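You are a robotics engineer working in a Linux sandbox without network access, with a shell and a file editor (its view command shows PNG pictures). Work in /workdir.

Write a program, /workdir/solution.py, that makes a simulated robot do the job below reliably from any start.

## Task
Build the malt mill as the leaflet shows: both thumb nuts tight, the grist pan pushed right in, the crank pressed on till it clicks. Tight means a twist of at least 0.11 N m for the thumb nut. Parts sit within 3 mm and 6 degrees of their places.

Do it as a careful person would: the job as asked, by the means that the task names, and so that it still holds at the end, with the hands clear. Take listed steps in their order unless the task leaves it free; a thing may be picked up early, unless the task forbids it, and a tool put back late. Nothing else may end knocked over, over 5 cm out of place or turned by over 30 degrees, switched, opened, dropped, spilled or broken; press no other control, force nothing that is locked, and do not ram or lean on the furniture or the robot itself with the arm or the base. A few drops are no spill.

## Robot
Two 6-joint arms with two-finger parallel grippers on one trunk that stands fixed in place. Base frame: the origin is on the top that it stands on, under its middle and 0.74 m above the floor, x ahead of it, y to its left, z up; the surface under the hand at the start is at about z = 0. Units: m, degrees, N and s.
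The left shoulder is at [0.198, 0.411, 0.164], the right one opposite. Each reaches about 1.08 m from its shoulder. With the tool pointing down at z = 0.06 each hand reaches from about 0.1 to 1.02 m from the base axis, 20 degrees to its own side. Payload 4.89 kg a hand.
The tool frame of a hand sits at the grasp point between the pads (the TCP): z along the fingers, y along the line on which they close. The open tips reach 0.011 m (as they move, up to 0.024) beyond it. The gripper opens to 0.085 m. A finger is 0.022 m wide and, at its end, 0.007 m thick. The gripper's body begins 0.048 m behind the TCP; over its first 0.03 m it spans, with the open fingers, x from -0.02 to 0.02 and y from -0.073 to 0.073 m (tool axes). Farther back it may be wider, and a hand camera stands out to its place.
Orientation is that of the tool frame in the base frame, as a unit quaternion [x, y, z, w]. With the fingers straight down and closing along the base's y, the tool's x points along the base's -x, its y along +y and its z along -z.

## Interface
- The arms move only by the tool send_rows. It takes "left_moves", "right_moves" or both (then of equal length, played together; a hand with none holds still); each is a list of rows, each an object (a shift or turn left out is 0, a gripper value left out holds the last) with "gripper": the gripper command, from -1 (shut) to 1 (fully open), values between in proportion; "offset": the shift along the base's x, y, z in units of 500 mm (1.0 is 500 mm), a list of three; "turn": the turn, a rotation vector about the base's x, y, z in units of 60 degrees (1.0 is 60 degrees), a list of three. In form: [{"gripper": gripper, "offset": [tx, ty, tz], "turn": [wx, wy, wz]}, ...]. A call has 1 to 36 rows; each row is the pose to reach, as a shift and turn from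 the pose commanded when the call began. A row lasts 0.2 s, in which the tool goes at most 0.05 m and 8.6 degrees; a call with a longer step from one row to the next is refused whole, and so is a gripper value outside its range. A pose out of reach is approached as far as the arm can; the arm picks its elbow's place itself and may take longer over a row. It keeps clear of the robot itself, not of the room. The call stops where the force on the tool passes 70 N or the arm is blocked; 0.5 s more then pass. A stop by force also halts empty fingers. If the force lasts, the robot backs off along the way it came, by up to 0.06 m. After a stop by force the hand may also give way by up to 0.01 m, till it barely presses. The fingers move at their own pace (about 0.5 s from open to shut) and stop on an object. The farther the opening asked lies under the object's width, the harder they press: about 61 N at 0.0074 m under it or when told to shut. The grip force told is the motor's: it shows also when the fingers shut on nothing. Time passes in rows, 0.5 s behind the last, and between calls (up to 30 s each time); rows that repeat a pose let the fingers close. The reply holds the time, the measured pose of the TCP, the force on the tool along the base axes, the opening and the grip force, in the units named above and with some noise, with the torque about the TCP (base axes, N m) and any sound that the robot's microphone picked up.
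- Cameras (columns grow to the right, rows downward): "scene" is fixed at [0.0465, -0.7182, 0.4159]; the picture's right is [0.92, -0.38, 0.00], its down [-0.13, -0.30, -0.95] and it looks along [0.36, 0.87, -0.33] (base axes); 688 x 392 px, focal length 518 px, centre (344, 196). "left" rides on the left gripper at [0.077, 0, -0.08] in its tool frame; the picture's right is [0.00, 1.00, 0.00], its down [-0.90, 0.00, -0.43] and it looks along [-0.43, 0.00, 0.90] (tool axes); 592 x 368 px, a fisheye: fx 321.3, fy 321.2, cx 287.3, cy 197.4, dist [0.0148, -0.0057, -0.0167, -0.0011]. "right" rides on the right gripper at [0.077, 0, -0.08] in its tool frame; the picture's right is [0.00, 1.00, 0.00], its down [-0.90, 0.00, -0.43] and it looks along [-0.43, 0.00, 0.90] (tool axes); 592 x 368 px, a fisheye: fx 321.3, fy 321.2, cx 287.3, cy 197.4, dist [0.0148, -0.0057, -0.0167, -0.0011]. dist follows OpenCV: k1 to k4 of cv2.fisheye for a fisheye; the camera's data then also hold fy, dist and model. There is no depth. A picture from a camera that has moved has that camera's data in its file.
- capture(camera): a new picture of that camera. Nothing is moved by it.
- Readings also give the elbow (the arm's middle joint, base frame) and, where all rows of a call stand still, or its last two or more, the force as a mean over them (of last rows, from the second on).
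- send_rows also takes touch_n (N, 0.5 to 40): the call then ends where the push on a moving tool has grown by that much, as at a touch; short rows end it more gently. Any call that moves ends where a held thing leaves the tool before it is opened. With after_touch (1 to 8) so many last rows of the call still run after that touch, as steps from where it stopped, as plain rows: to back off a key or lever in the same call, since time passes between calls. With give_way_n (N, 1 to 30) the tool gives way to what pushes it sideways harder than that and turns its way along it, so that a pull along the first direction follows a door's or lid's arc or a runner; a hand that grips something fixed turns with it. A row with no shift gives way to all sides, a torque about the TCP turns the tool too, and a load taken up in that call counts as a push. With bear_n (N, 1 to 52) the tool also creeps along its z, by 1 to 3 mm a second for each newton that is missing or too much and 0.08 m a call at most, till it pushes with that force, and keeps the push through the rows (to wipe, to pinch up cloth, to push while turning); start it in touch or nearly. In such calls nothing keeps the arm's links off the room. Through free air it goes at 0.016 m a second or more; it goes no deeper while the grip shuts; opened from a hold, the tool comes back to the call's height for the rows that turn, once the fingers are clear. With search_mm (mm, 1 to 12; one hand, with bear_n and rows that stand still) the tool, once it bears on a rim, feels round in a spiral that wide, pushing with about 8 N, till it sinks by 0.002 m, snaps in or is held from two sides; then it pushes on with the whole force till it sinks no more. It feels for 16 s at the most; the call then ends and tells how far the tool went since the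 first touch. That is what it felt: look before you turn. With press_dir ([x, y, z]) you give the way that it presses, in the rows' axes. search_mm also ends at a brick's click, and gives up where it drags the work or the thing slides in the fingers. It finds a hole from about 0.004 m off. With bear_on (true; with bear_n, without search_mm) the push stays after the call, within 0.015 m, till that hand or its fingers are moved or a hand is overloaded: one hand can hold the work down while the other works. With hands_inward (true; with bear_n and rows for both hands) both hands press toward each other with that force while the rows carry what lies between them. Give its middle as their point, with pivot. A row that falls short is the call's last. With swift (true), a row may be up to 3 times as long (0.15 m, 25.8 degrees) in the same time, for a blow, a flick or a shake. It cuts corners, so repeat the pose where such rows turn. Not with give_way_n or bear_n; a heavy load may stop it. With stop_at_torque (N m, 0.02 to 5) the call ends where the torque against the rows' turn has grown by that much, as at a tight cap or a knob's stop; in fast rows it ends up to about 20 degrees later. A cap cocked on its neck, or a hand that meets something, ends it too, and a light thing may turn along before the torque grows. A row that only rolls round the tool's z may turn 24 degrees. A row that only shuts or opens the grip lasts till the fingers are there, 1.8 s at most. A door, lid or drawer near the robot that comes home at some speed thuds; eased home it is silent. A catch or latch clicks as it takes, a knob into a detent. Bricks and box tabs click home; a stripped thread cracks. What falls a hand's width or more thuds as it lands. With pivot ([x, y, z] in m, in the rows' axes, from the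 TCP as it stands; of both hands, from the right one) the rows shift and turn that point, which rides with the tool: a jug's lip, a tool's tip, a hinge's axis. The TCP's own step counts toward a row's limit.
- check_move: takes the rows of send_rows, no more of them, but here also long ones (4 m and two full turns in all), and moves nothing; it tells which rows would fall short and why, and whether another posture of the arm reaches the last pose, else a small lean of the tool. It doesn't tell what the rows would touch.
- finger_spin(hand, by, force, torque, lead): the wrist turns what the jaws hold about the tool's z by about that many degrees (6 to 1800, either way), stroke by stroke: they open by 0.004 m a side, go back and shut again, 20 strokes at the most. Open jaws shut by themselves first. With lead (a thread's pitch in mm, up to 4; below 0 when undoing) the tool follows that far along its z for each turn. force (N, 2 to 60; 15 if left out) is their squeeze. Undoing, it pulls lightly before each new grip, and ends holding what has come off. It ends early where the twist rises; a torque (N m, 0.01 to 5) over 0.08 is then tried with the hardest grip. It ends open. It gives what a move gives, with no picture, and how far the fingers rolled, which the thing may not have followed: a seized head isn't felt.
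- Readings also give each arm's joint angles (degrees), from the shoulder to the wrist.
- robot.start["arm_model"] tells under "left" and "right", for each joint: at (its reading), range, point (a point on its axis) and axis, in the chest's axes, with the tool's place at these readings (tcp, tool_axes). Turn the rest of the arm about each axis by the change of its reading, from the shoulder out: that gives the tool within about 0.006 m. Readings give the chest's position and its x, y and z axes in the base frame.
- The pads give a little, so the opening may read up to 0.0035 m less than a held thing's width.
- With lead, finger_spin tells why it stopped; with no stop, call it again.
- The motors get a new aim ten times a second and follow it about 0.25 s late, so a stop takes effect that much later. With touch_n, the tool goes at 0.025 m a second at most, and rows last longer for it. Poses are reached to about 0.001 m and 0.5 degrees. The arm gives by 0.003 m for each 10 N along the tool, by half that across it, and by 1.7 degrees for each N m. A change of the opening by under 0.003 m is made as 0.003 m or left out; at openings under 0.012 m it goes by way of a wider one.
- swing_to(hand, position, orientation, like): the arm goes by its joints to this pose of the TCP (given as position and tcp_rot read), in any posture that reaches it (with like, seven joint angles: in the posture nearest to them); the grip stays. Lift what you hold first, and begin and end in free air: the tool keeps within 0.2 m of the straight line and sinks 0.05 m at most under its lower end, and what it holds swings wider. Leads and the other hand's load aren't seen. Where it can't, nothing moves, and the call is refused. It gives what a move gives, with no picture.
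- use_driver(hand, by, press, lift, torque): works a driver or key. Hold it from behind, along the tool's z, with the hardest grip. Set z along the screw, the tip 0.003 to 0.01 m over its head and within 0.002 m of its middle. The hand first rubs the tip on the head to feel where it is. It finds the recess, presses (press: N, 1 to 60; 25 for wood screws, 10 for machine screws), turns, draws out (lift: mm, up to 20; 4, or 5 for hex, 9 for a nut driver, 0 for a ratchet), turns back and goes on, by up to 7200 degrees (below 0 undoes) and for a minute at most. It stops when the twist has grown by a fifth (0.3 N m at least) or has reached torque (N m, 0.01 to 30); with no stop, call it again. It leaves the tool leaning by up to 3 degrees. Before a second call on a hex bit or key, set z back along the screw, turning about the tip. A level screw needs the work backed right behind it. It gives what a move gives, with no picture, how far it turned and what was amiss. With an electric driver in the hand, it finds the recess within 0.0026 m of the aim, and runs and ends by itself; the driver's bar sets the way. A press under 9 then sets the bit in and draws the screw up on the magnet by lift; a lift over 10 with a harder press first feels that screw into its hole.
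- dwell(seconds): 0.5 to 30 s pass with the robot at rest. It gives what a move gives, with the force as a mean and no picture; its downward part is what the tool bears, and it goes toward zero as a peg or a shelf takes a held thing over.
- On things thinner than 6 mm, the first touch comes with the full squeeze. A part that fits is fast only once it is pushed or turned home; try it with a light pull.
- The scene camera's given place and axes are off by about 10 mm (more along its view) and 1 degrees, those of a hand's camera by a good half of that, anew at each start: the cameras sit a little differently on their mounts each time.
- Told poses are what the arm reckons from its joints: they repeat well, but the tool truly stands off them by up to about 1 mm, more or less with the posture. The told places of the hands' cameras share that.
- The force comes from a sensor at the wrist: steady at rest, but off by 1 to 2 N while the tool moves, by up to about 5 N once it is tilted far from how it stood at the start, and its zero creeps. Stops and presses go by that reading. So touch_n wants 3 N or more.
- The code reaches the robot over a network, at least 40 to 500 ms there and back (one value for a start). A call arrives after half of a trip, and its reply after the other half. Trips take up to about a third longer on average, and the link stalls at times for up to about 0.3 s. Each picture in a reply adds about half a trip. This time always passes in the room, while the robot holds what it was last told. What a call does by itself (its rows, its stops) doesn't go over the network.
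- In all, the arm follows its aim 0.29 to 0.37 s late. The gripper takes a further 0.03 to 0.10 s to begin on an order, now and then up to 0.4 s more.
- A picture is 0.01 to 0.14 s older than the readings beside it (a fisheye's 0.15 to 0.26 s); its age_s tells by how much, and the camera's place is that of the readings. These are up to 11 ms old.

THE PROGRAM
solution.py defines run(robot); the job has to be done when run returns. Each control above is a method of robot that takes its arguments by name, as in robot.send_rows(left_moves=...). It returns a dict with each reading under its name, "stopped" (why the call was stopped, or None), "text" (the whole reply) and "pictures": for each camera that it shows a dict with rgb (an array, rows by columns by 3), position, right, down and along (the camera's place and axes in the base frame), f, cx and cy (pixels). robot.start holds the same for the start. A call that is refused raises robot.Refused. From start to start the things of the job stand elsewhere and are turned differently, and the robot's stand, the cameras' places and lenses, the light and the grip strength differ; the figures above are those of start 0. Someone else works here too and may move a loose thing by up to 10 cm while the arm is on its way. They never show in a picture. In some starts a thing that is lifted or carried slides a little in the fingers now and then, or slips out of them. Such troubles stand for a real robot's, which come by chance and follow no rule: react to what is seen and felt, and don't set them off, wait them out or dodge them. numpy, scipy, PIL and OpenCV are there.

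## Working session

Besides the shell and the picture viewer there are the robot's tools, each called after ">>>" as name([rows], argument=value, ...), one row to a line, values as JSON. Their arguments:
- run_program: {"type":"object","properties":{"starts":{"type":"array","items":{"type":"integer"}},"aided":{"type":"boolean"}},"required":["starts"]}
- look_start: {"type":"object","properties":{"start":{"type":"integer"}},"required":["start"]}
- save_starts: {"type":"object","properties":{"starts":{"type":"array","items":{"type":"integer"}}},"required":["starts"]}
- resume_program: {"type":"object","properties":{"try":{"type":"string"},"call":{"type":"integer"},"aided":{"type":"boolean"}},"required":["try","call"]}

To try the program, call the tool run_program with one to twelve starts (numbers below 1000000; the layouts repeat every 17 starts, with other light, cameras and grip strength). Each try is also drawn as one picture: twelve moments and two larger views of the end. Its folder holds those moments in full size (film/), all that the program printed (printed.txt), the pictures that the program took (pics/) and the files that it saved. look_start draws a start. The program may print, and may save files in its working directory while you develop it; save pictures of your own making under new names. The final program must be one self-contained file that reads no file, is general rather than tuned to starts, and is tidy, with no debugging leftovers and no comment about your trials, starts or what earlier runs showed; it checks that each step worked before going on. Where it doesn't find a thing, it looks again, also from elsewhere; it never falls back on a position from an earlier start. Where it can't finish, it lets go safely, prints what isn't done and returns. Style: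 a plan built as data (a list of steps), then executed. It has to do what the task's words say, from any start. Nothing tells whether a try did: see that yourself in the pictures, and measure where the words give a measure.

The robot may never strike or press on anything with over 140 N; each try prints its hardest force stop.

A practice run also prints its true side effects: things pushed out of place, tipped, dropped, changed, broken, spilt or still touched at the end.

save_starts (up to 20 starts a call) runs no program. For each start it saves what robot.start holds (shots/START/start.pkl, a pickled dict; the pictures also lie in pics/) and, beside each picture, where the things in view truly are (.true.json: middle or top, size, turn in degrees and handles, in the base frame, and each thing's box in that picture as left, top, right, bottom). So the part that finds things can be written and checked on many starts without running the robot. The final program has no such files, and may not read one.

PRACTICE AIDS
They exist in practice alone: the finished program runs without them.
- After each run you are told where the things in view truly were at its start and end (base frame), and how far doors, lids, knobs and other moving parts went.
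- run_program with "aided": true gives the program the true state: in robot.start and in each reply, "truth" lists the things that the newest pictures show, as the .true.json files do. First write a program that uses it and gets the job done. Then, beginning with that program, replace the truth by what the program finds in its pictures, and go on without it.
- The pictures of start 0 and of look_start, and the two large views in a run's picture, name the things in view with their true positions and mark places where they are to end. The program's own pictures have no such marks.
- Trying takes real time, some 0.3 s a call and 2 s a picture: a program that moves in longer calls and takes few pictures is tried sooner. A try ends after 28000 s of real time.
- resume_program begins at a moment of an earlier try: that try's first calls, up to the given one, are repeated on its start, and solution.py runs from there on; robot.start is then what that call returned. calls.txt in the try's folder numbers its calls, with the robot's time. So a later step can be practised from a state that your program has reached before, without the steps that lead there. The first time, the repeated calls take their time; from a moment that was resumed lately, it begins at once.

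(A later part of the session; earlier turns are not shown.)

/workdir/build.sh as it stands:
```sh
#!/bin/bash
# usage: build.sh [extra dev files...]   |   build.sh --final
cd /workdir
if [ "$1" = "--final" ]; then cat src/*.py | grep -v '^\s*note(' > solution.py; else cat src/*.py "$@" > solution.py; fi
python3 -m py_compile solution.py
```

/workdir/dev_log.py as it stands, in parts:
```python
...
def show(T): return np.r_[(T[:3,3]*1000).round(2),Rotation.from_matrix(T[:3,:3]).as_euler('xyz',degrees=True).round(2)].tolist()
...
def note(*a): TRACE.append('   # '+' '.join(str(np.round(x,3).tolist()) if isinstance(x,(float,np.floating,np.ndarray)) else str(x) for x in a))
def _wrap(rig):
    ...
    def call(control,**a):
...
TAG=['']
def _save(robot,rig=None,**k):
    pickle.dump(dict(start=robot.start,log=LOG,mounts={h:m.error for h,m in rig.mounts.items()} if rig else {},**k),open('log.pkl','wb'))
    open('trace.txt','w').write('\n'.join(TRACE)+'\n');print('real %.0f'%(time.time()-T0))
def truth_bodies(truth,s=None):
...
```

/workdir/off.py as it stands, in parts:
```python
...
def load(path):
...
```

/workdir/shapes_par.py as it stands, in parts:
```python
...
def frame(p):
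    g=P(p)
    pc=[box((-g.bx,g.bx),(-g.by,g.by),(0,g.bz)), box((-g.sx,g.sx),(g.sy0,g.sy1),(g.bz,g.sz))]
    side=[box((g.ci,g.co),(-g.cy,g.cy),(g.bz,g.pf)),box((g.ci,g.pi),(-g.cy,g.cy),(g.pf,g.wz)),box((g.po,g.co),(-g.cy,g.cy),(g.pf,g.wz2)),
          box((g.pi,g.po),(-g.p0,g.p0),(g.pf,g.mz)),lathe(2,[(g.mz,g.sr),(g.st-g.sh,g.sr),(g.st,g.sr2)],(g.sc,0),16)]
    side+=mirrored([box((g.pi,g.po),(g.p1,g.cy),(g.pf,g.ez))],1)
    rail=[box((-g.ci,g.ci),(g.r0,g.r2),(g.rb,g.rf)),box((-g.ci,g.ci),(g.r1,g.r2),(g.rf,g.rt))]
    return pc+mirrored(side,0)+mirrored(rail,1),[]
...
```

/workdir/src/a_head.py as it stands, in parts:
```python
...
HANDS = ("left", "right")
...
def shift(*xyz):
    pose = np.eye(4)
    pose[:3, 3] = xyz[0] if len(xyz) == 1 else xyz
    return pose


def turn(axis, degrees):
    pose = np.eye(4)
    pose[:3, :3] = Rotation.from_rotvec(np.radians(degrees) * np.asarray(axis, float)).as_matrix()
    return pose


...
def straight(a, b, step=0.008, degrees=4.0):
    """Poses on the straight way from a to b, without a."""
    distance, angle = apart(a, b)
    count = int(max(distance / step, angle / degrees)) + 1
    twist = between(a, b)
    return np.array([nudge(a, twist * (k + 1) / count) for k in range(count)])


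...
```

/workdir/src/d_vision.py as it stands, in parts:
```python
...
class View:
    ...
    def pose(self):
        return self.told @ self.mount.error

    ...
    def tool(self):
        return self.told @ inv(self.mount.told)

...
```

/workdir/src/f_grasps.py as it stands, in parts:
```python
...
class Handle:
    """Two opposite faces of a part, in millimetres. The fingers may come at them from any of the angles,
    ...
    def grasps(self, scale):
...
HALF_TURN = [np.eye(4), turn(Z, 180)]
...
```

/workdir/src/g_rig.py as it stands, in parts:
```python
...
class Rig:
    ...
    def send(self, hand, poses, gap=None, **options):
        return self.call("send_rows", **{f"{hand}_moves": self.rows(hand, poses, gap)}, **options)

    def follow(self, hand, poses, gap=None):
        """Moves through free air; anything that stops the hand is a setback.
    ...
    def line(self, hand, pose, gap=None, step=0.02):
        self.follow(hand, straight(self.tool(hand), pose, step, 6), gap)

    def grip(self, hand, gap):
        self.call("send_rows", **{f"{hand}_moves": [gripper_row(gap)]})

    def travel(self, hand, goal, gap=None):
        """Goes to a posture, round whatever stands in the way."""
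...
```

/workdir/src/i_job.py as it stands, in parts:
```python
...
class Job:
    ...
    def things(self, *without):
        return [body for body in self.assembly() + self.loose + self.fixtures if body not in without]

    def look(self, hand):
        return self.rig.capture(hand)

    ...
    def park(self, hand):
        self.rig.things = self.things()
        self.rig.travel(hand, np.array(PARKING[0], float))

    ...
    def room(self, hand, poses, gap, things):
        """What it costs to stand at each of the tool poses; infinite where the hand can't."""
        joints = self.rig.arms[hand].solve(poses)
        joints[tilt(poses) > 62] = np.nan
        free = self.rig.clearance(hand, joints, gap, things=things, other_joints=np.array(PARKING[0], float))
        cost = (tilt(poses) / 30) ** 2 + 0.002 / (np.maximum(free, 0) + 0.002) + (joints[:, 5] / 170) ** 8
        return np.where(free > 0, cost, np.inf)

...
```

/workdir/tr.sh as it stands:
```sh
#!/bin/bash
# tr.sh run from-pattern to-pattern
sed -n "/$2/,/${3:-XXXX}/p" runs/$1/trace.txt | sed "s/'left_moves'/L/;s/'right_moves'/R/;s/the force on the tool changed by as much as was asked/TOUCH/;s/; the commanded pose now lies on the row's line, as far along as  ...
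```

View /workdir/v/a.png

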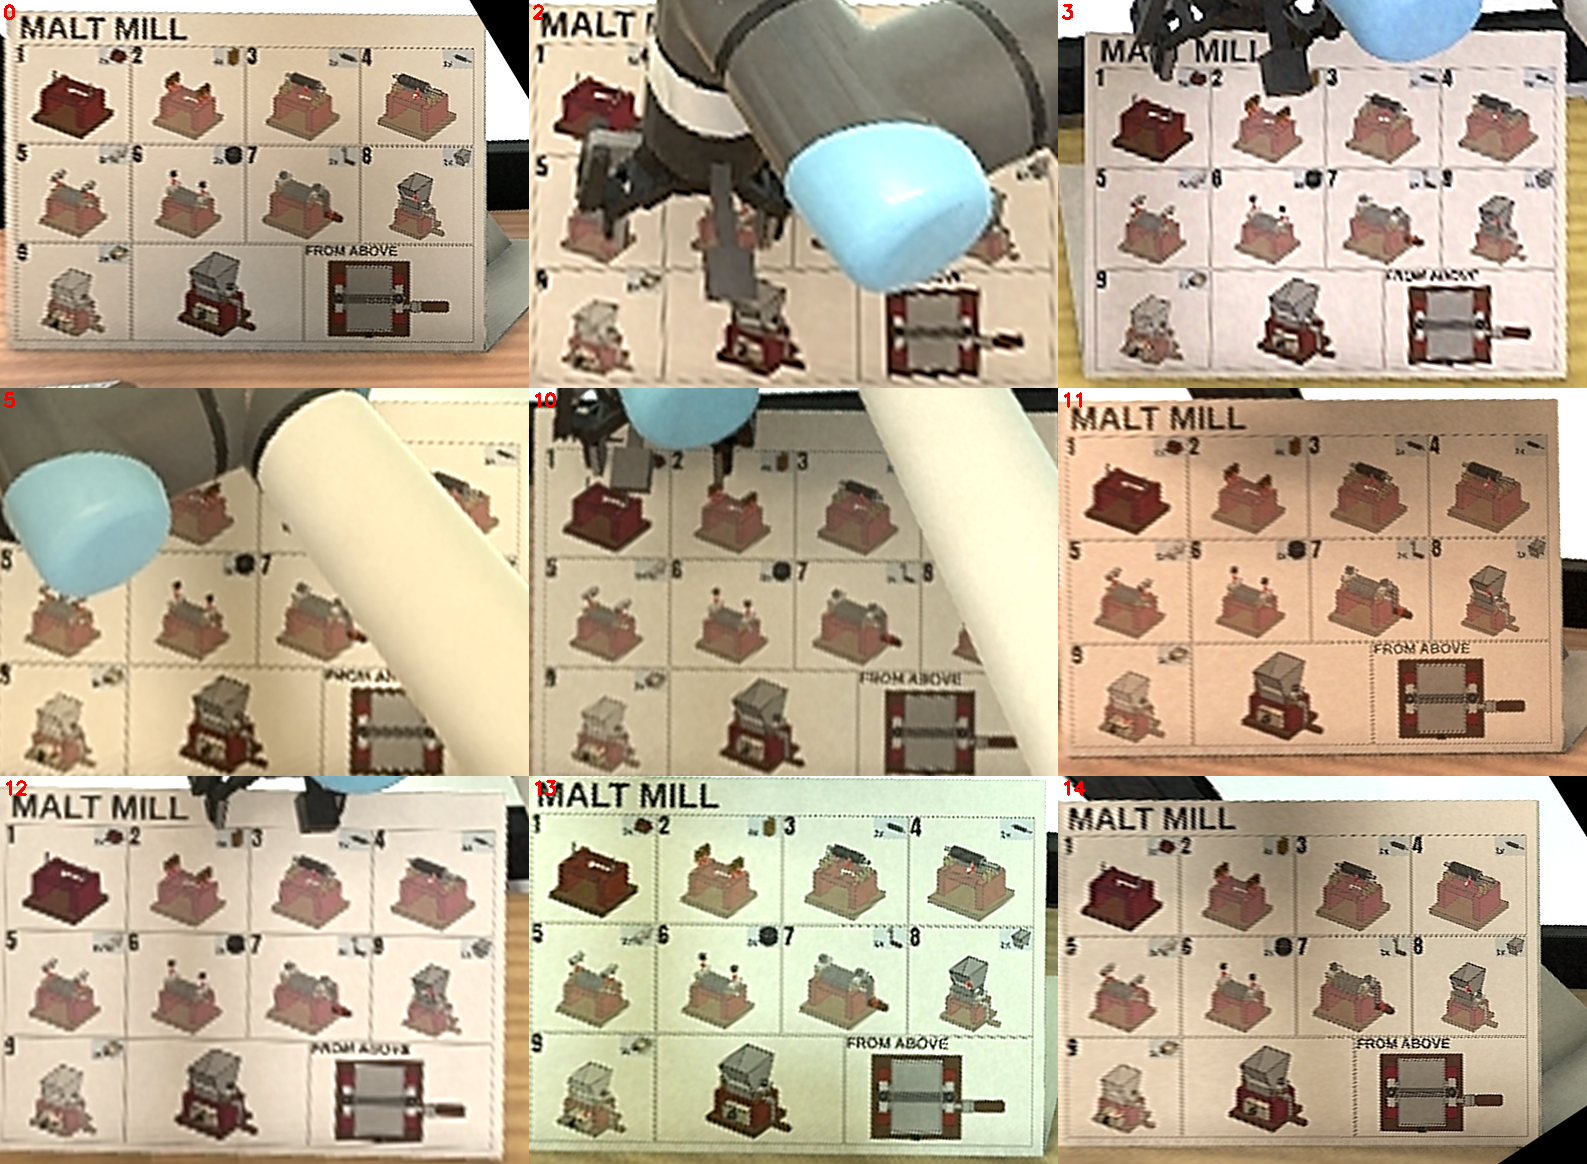

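```bash
cd /workdir
cat > ex9.py <<'E'
def run(robot):
    job=Job(robot);rig=job.rig;_wrap(rig)
    B=truth_bodies(robot.start['truth']);job.frame=[b for b in B if b.kind=='frame'][0];rig.table=job.frame.pose[2,3]
    job.fixtures=[b for b in B if b.kind=='leaflet'];job.loose=[b for b in B if b.kind not in('leaflet','frame')]
    try:
        for h in HANDS: job.park(h)
        F=job.frame;h='right';best=None
        for g in Handle((0,36.45,80),Y,12.5,(8,),(0,)).grasps(F.scale):
          for sym in HALF_TURN:
            T=F.pose@sym@g.tool;c=job.room(h,T[None],.025,job.things(F))[0];note('cost',c)
            if best is None or c<best[0]:best=c,T
        T=best[1];job.travel(h,T@shift(0,0,-.06),.026);job.look(h);rig.line(h,T);rig.call('dwell',seconds=.5);rig.grip(h,0);job.look(h)
        rig.line(h,shift(0,0,.012)@rig.tool(h),step=.003);r=rig.call('dwell',seconds=1);note(r[h+'_ft_torque']);job.look(h)
        c=F.pose[:3,3];M=shift(c+[.11,-.02,0])@turn(Z,40)@shift(-c)
        rig.follow(h,straight(rig.tool(h),M@rig.tool(h),.01,3));r=rig.call('dwell',seconds=1);note(r[h+'_ft_torque']);job.look(h)
        rig.send(h,straight(rig.tool(h),shift(0,0,-.012)@rig.tool(h),.003));r=rig.call('dwell',seconds=1);note(r[h+'_ft_torque'])
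        rig.grip(h,.026);rig.line(h,shift(0,0,.08)@rig.tool(h));job.look(h);note(show(M@F.pose))
    except Setback as e: print('SETBACK',TAG[0],e)
    _save(robot,rig)
E
./build.sh dev_log.py exlib.py ex9.py
```

```text
(no output)
```

>>> run_program(starts=[3], aided=true)

```text
start 3: the program ran to its end; ended at 35 s after 18 calls; force stops 0; side effects: none; picture: runs/011_start3/film.png
truly, at the start (base frame, m): mill frame middle [0.175, -0.01, 0.063], turned -81.0 degrees; bronze bearing middle [0.407, 0.102, 0.014], turned 31.0 degrees; bronze bearing middle [0.088, 0.186, 0.014], turned 67.0 degrees; bronze bearing middle [0.276, 0.126, 0.014], turned 4.0 degrees; bronze bearing middle [0.315, 0.378, 0.014], turned -136.0 degrees; drive roller middle [0.366, -0.1, 0.018], turned 0.0 degrees; idle roller middle [0.437, -0.087, 0.018], turned 180.0 degrees; keeper bar middle [0.45, 0.045, 0.007], turned 22.0 degrees; keeper bar middle [0.299, 0.266, 0.007], turned 150.0 degrees; malt hopper middle [0.428, 0.241, 0.049], turned 152.0 degrees; grist pan middle [0.405, 0.446, 0.018], turned 18.0 degrees; thumb nut middle [0.117, -0.177, 0.005], turned -147.0 degrees; thumb nut middle [0.227, -0.175, 0.005], turned 84.0 degrees; mill crank middle [0.262, -0.306, 0.008], turned 40.0 degrees; leaflet middle [0.62, -0.323, 0.126], turned -92.0 degrees; roller cradle middle [0.402, -0.087, 0.002], turned -90.0 degrees
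truly, at the end (base frame, m): mill frame middle [0.284, -0.021, 0.065], turned -43.0 degrees; bronze bearing middle [0.407, 0.102, 0.014], turned 31.0 degrees; bronze bearing middle [0.088, 0.186, 0.014], turned 67.0 degrees; bronze bearing middle [0.276, 0.126, 0.014], turned 4.0 degrees; bronze bearing middle [0.315, 0.378, 0.014], turned -136.0 degrees; drive roller middle [0.389, -0.086, 0.017], turned -18.0 degrees; idle roller middle [0.459, -0.095, 0.017], turned 164.0 degrees; keeper bar middle [0.45, 0.045, 0.007], turned 22.0 degrees; keeper bar middle [0.299, 0.266, 0.007], turned 150.0 degrees; malt hopper middle [0.428, 0.241, 0.049], turned 152.0 degrees; grist pan middle [0.405, 0.446, 0.018], turned 18.0 degrees; thumb nut middle [0.117, -0.177, 0.005], turned -147.0 degrees; thumb nut middle [0.227, -0.175, 0.005], turned 84.0 degrees; mill crank middle [0.262, -0.306, 0.008], turned 40.0 degrees; roller cradle middle [0.425, -0.086, 0.002], turned -106.0 degrees
SETBACK  the right arm didn't get through: it fell short
real 28
```

```bash
cd /workdir && ./tr.sh 011_start3 cost XXX 200
```

```text
   # cost 0.181
   # cost 0.085
   # cost 0.038
   # cost 0.311
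3 t13.7  {R: 25} [212.5,-4.1,156.2] F[-0.6,-0.3,0.4] gap25.9 g0.0
4 capture right [0] 
5 t15.6  {R: 4} [213.1,-3.9,97.3] F[-0.1,-0.5,-0.4] gap25.9 g0.1
6 t16.7 dwell {seconds: 0.5} [388.0,654.5,367.0] F[0.3,-0.1,-0.5] gap85.3 g0.0 [213.1,-3.9,97.3] F[-0.6,-0.3,-0.4] gap25.9 g0.1
7 t17.9  {R: 1} [212.6,-4.0,97.2] F[-2.5,0.7,0.5] gap13.3 g39.6
8 capture right [1] 
9 t19.8  {R: 4} [213.0,-4.6,108.5] F[-1.3,-1.5,-16.1] gap13.7 g39.3
10 t21.5 dwell {seconds: 1} [388.0,654.5,367.0] F[0.4,0.1,-0.5] gap85.3 g0.0 [213.0,-4.7,110.2] F[0.3,-0.1,-15.8] gap13.7 g39.9
   # [0.21,-0.35,-0.03]
11 capture right [2] 
12 t25.5  {R: 15} [309.4,-0.5,110.0] F[-5.9,2.1,-12.8] gap13.3 g39.9
13 t27.1 dwell {seconds: 1} [388.0,654.5,367.0] F[0.3,0.4,-0.3] gap85.3 g0.1 [309.6,-0.6,110.0] F[-5.3,1.6,-12.9] gap13.3 g39.9
   # [0.13,0.21,-0.53]
14 capture right [3] 
15 t29.0  {R: 4} [308.3,2.8,105.2] F[-13.3,10.1,3.4] gap13.3 g39.3
16 t30.6 dwell {seconds: 1} [388.0,654.6,367.0] F[0.3,0.3,-0.6] gap85.3 g0.1 [308.9,2.8,104.9] F[-12.0,9.9,1.9] gap13.7 g39.9
   # [0.07,0.0,-0.9]
17 t33.0  {R: 1} [308.7,2.8,106.2] F[-0.5,-0.2,-0.1] gap25.9 g0.0
18 t35.0  {R: 6} [310.5,-0.5,177.4] F[0.2,-0.2,-0.7] gap25.9 g0.0
```

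View /workdir/runs/011_start3/film.png

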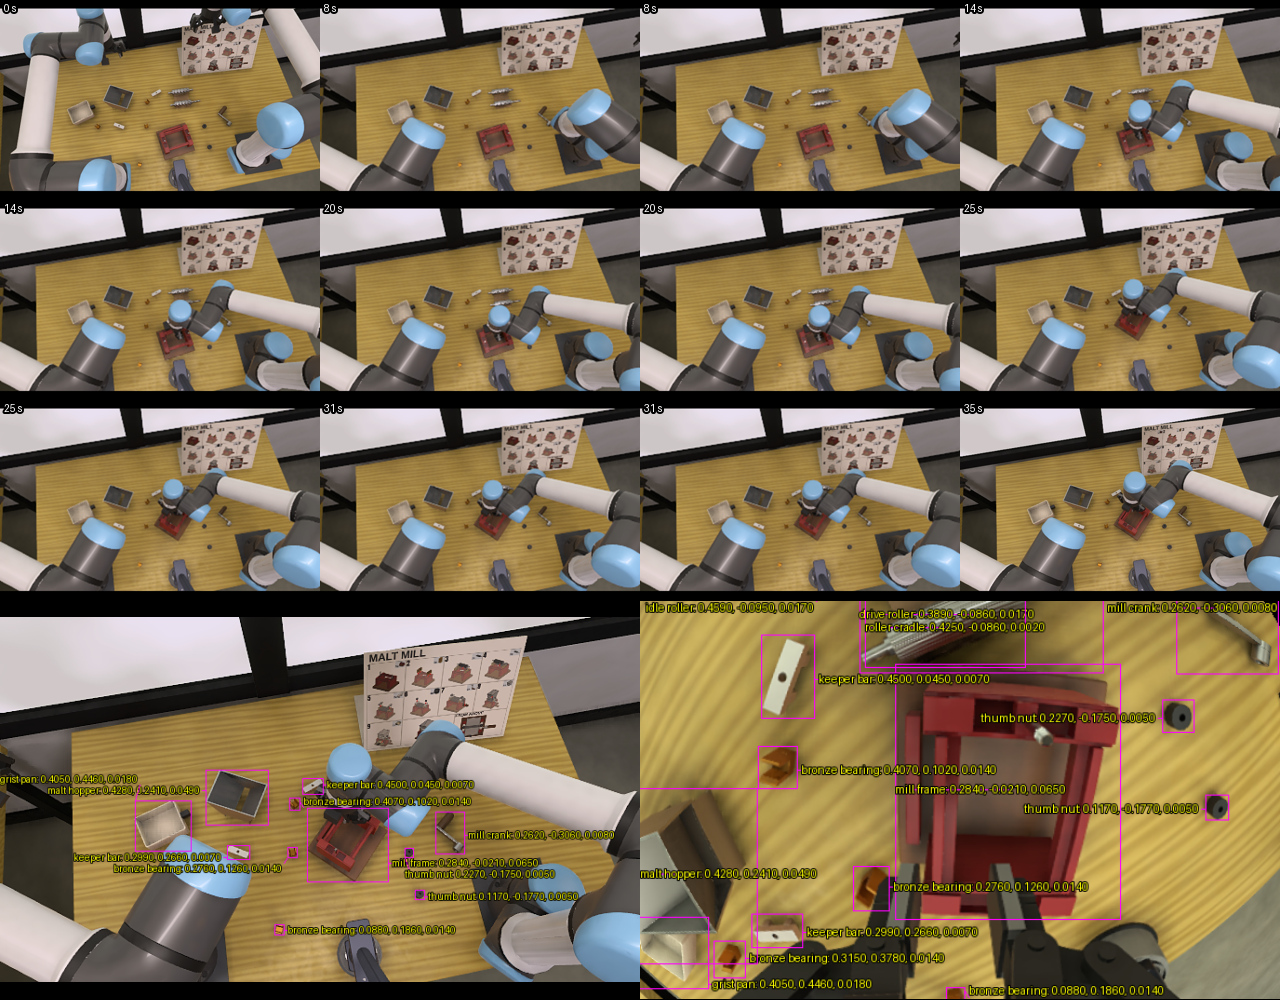

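```bash
cd /workdir
df -h /workdir | tail -1; ls runs/009_start15 runs/009_start15/pics | head -20; grep -h "seated\|# seen\|# held\|==" runs/009_start15/trace.txt runs/010_start15/trace.txt | cut -c1-120 | head -60; grep -h "left the tool" runs/00*/trace.txt | cut -c1-330; python3 -c "
import pickle;S=pickle.load(open('shots/0/start.pkl','rb'));print(S['arm_model']['left']['range'])"
```

```text
/dev/vda        252G  2.1G   80G   3% /
runs/009_start15:
calls.txt
film
film.png
log.pkl
pics
printed.txt
solution.py
trace.txt

runs/009_start15/pics:
000_left.json
000_left.png
000_right.json
000_right.png
000_scene.json
000_scene.png
007_left.json
007_left.png
009_left.json
   # == rear left bearing right 0.445 tilt 0.0 0.0
   # seen [0.57, -0.9, 0.0, 0.0, 0.0, -1.02] 0.552
   # held [-0.32, -0.25, 0.24, 0.08, -0.26, -0.5] 0.553 gap 15.5 15.584
   # seated [0.21, 0.05, -1.76, 0.82, -0.7, 0.54] 0.546
   # == rear right bearing right 0.445 tilt 0.0 0.0
   # seen [0.64, 0.48, 0.0, 0.0, 0.0, -1.02] 0.523
   # held [0.34, 0.72, -0.1, -0.1, 0.32, -0.27] 0.475 gap 15.5 15.584
   # seated [0.44, -0.84, -0.84, -0.72, -1.12, -0.36] 0.526
   # == front left bearing left 0.447 tilt 0.0 0.0
   # seen [1.23, 0.52, 0.0, 0.0, 0.0, 0.13] 0.534
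   # held [0.11, -0.41, -0.85, -0.01, 0.0, -0.01] 0.397 gap 15.5 15.584
   # seated [-0.24, 0.29, -0.73, -0.14, -0.75, -0.02] 0.569
   # == front right bearing left 1.991 tilt 22.5 22.5
   # seen [0.66, -0.81, 0.0, 0.0, 0.0, 0.52] 0.421
   # held [-0.1, -0.34, -0.2, 0.33, -0.06, 0.4] 0.509 gap 15.5 15.584
   # seated [0.51, 0.25, -3.73, -0.17, 0.41, -0.67] 0.731
   # == idle roller left 0.66 tilt 0.0 14.0
   # seen [-1.05, 0.62, 0.0, 0.0, 0.0, 0.0] 0.409
   # held [0.17, 0.36, -0.09, -0.14, 0.0, -0.06] 0.249 gap 29.3 29.548
   # seated [-0.05, 0.38, 0.46, 0.0, -0.05, 0.38] 0.559
   # == drive roller left 2.061 tilt 0.0 28.0
   # seen [-1.39, -0.02, 0.0, 0.0, 0.0, 0.69] 0.332
   # held [0.09, 0.06, -1.01, -0.15, -0.07, -0.05] 0.272 gap 29.5 29.548
   # seated [1.03, 0.24, -0.11, 0.0, -0.74, 0.04] 0.522
   # == left keeper bar right 0.46 tilt 0.0 0.0
   # seen [0.67, 0.14, 0.0, 0.0, 0.0, -1.02] 0.658
   # held [-0.68, -0.14, 0.14, 0.0, 0.33, -1.14] 0.436 gap 15.5 15.786
   # seated [0.09, 1.07, 1.38, 0.37, 0.84, -0.22] 0.783
   # == right keeper bar left 2.073 tilt 22.5 22.5
   # seen [0.57, 0.34, -0.0, 0.0, 0.0, 0.02] 0.78
   # held [-0.03, -0.23, -0.61, -0.01, 0.22, 0.2] 0.608 gap 15.5 15.786
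   # seated [-0.33, 0.54, 0.01, 2.31, -0.18, 0.3] 0.755
   # == left thumb nut left 0.654 tilt 0.0 0.0
   # seen [0.23, -0.91, 0.0, 0.0, 0.0, 0.0] 0.363
   # held [-0.37, 0.2, 0.8, 0.15, -0.12, -0.01] 0.229 gap 21.1 21.048
   # seated [0.81, 1.29, -3.87, -2.15, 1.99, -0.51] 0.144
   # == right thumb nut right 0.654 tilt 0.0 0.0
   # seen [1.98, 0.53, 0.0, 0.0, 0.0, 0.0] 0.332
   # held [0.26, -0.05, 0.1, -0.07, 0.23, -0.31] 0.194 gap 21.6 21.048
   # seated [1.15, -1.2, 2.34, 2.04, 1.35, 0.02] 0.081
   # == crank right 2.367 tilt 20.0 0.0
   # seen [-0.29, 0.0, -1.73, 0.0, -1.04, -0.0] 0.417
   # held [-0.15, 0.79, 0.33, 0.12, 0.39, -0.02] 0.312 gap 6.0 5.161
   # == hopper left 0.136 tilt 0.0 0.0
   # seen [-0.45, -1.03, -0.0, 0.0, 0.0, 0.02] 0.579
   # held [-0.29, -0.68, -0.19, 0.1, 0.1, 0.33] 0.591 gap 2.8 2.833
   # seated [0.51, 0.02, 2.43, 3.31, -0.56, 0.22] 0.521
   # == left thumb nut left 0.492 tilt 0.0 0.0
   # seen [1.04, -0.93, 0.0, 0.0, 0.0, 0.0] 0.589
   # held [0.67, -0.27, 0.42, -0.05, -0.3, -0.13] 0.361 gap 21.1 21.048
   # == right thumb nut right 0.492 tilt 0.0 0.0
   # seen [0.59, 0.25, 0.0, 0.0, 0.0, 0.0] 0.528
   # held [-0.35, -0.36, -0.19, -0.22, 0.07, 0.01] 0.375 gap 21.6 21.048
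   # == crank right 2.411 tilt 20.0 20.0
   # seen [-0.43, 0.0, -1.41, 0.0, -0.59, -0.0] 0.391
   # held [-0.18, -0.08, -0.21, 0.07, -0.69, -0.38] 0.347 gap 6.0 5.161
61 t135.0  {'right_moves': 28} [332.1, 164.2, 258.3] F[-0.5, -2.7, 1.2] gap0.0 g58.2 {'heard': 'thud', 'stopped in row 23 (right hand)': 'the held thing left the tool; the commanded pose is now the measured one'}
50 t113.7  {'right_moves': 18} [238.3, -77.4, 195.0] F[0.0, 0.3, -0.1] gap0.0 g56.0 {'stopped in row 5 (right hand)': 'the held thing left the tool; the commanded pose is now the measured one'}
68 t175.6  {'right_moves': 5} [251.1, 115.5, 69.1] F[-0.4, -0.5, 0.0] gap0.0 g59.9 {'stopped in row 5 (right hand)': 'the held thing left the tool; the commanded pose is now the measured one'}
[[-170.0, 170.0], [-95.0, 112.0], [0.0, 0.0], [2.0, 164.0], [-66.0, 273.0], [-170.0, 170.0], [-175.0, 175.0]]
```

```bash
cd /workdir && ./tr.sh 010_start15 "== crank" XXX 210 | tail -42; tail -3 runs/010_start15/calls.txt | cut -c1-200; head -3 runs/011_start3/calls.txt | cut -c1-200
```

```text
   # after touch [1.12,0.32,0.04]
76 capture right [28] crank
77 t694.8  {L: 1} [388.4,654.9,367.0] F[0.5,-0.4,-0.7] gap0.0 g46.2
78 t700.5  {L: 25} [330.8,132.2,92.8] F[0.3,-0.6,-0.1] gap0.0 g45.9
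79 capture left [29] crank
80 t701.7  {L: 2} [331.0,115.7,92.8] F[-0.9,5.9,1.0] gap0.0 g45.8
81 t702.7  {L: 5,touch_n: 3} [331.0,115.7,92.9] F[0.0,3.2,0.3] gap0.0 g46.3 {row 2 (left): "TOUCH"}
   # backstop [-4.15,-0.56,-0.1]
82 t704.1  {R: 4,bear_n: 10,press_dir: [-0.046,0.999,-0.0]} [372.2,-63.7,105.9] F[1.7,-10.9,-1.2] gap6.0 g59.6
   # bear 10 [0.61,0.14,-0.16] [-4.25,-0.55,-0.1] [0.1,3.3,0.3] [0.1,0.14,0.21]
83 capture right [30] crank
84 t705.8  {R: 4,bear_n: 15,press_dir: [-0.046,0.999,-0.0]} [372.5,-63.3,105.6] F[1.6,-14.0,-1.0] gap6.0 g59.2
   # bear 15 [0.22,0.46,-0.46] [-4.25,-0.55,-0.1] [-0.1,3.5,0.2] [0.01,0.05,0.3]
85 capture right [31] crank
86 t707.5  {R: 4,bear_n: 20,press_dir: [-0.046,0.999,-0.0]} [372.6,-62.3,106.0] F[3.1,-19.5,-0.2] gap6.0 g59.9 {heard: snap}
   # bear 20 [-0.77,0.6,-0.06] [-4.25,-0.55,-0.1] [0.2,3.3,0.3] [0.1,0.08,0.29]
87 capture right [32] crank
88 t709.2  {R: 4,bear_n: 25,press_dir: [-0.046,0.999,-0.0]} [372.6,-62.2,105.9] F[3.3,-22.6,0.3] gap6.0 g60.0
   # bear 25 [-0.87,0.61,-0.16] [-4.25,-0.55,-0.1] [0.1,3.4,0.4] [0.05,0.11,0.32]
89 capture right [33] crank
90 t710.8  {R: 4,bear_n: 30,press_dir: [-0.046,0.999,-0.0]} [372.8,-61.9,105.8] F[2.4,-28.8,1.3] gap6.0 g59.8
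   # bear 30 [-1.16,0.82,-0.26] [-4.35,-0.55,-0.1] [0.2,3.7,0.2] [-0.05,0.15,0.39]
91 capture right [34] crank
92 t712.4  {R: 4,bear_n: 36,press_dir: [-0.046,0.999,-0.0]} [373.0,-61.0,105.9] F[2.7,-35.0,2.9] gap6.0 g59.4
   # bear 36 [-2.05,1.06,-0.16] [-4.95,-0.52,-0.2] [-0.2,5.4,0.3] [-0.17,0.21,0.43]
93 capture right [35] crank
94 t714.0  {R: 4,bear_n: 42,press_dir: [-0.046,0.999,-0.0]} [373.0,-60.1,107.0] F[3.3,-40.3,4.6] gap6.0 g59.8
   # bear 42 [-2.95,1.1,0.94] [-5.56,-0.69,-0.1] [-0.2,7.3,0.1] [-0.27,0.31,0.44]
95 capture right [36] crank
96 t715.6  {R: 4,bear_n: 50,press_dir: [-0.046,0.999,-0.0]} [373.2,-59.6,107.6] F[4.3,-48.2,7.1] gap6.0 g60.2
   # bear 50 [-3.44,1.33,1.54] [-6.15,-0.57,-0.3] [-0.7,9.7,0.5] [-0.39,0.33,0.5]
97 capture right [37] crank
98 t716.8  {R: 1} [372.5,-61.3,105.9] F[6.5,-38.8,4.5] gap6.0 g59.6
99 t718.0  {L: 2} [330.7,131.1,93.8] F[0.3,-0.7,-0.5] gap0.0 g45.9
100 capture right [38] crank
   # in hand free [0.46,-0.25,0.37,-2.11,0.71,0.35] 0.454 0.234
   # frame [-0.74,-0.54,0.23,0.0,0.0,-0.1] 0.432
101 t720.2  {R: 1} [372.5,-62.2,105.9] F[0.1,0.2,-0.9] gap20.0 g0.1
102 capture right [39] crank
103 t726.0 dwell {seconds: 5} [330.7,131.0,93.7] F[0.2,-0.5,-0.4] gap0.0 g46.5 [372.5,-62.3,105.9] F[0.0,0.1,-0.9] gap20.0 g0.0
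104 capture right [40] crank
105 t727.8  {R: 5} [391.2,-49.0,160.7] F[0.3,0.1,-1.2] gap20.0 g0.1
261 726.0 s dwell
262 726.0 s capture
263 727.8 s send_rows
1 3.7 s send_rows
2 7.9 s send_rows
3 13.7 s send_rows
```

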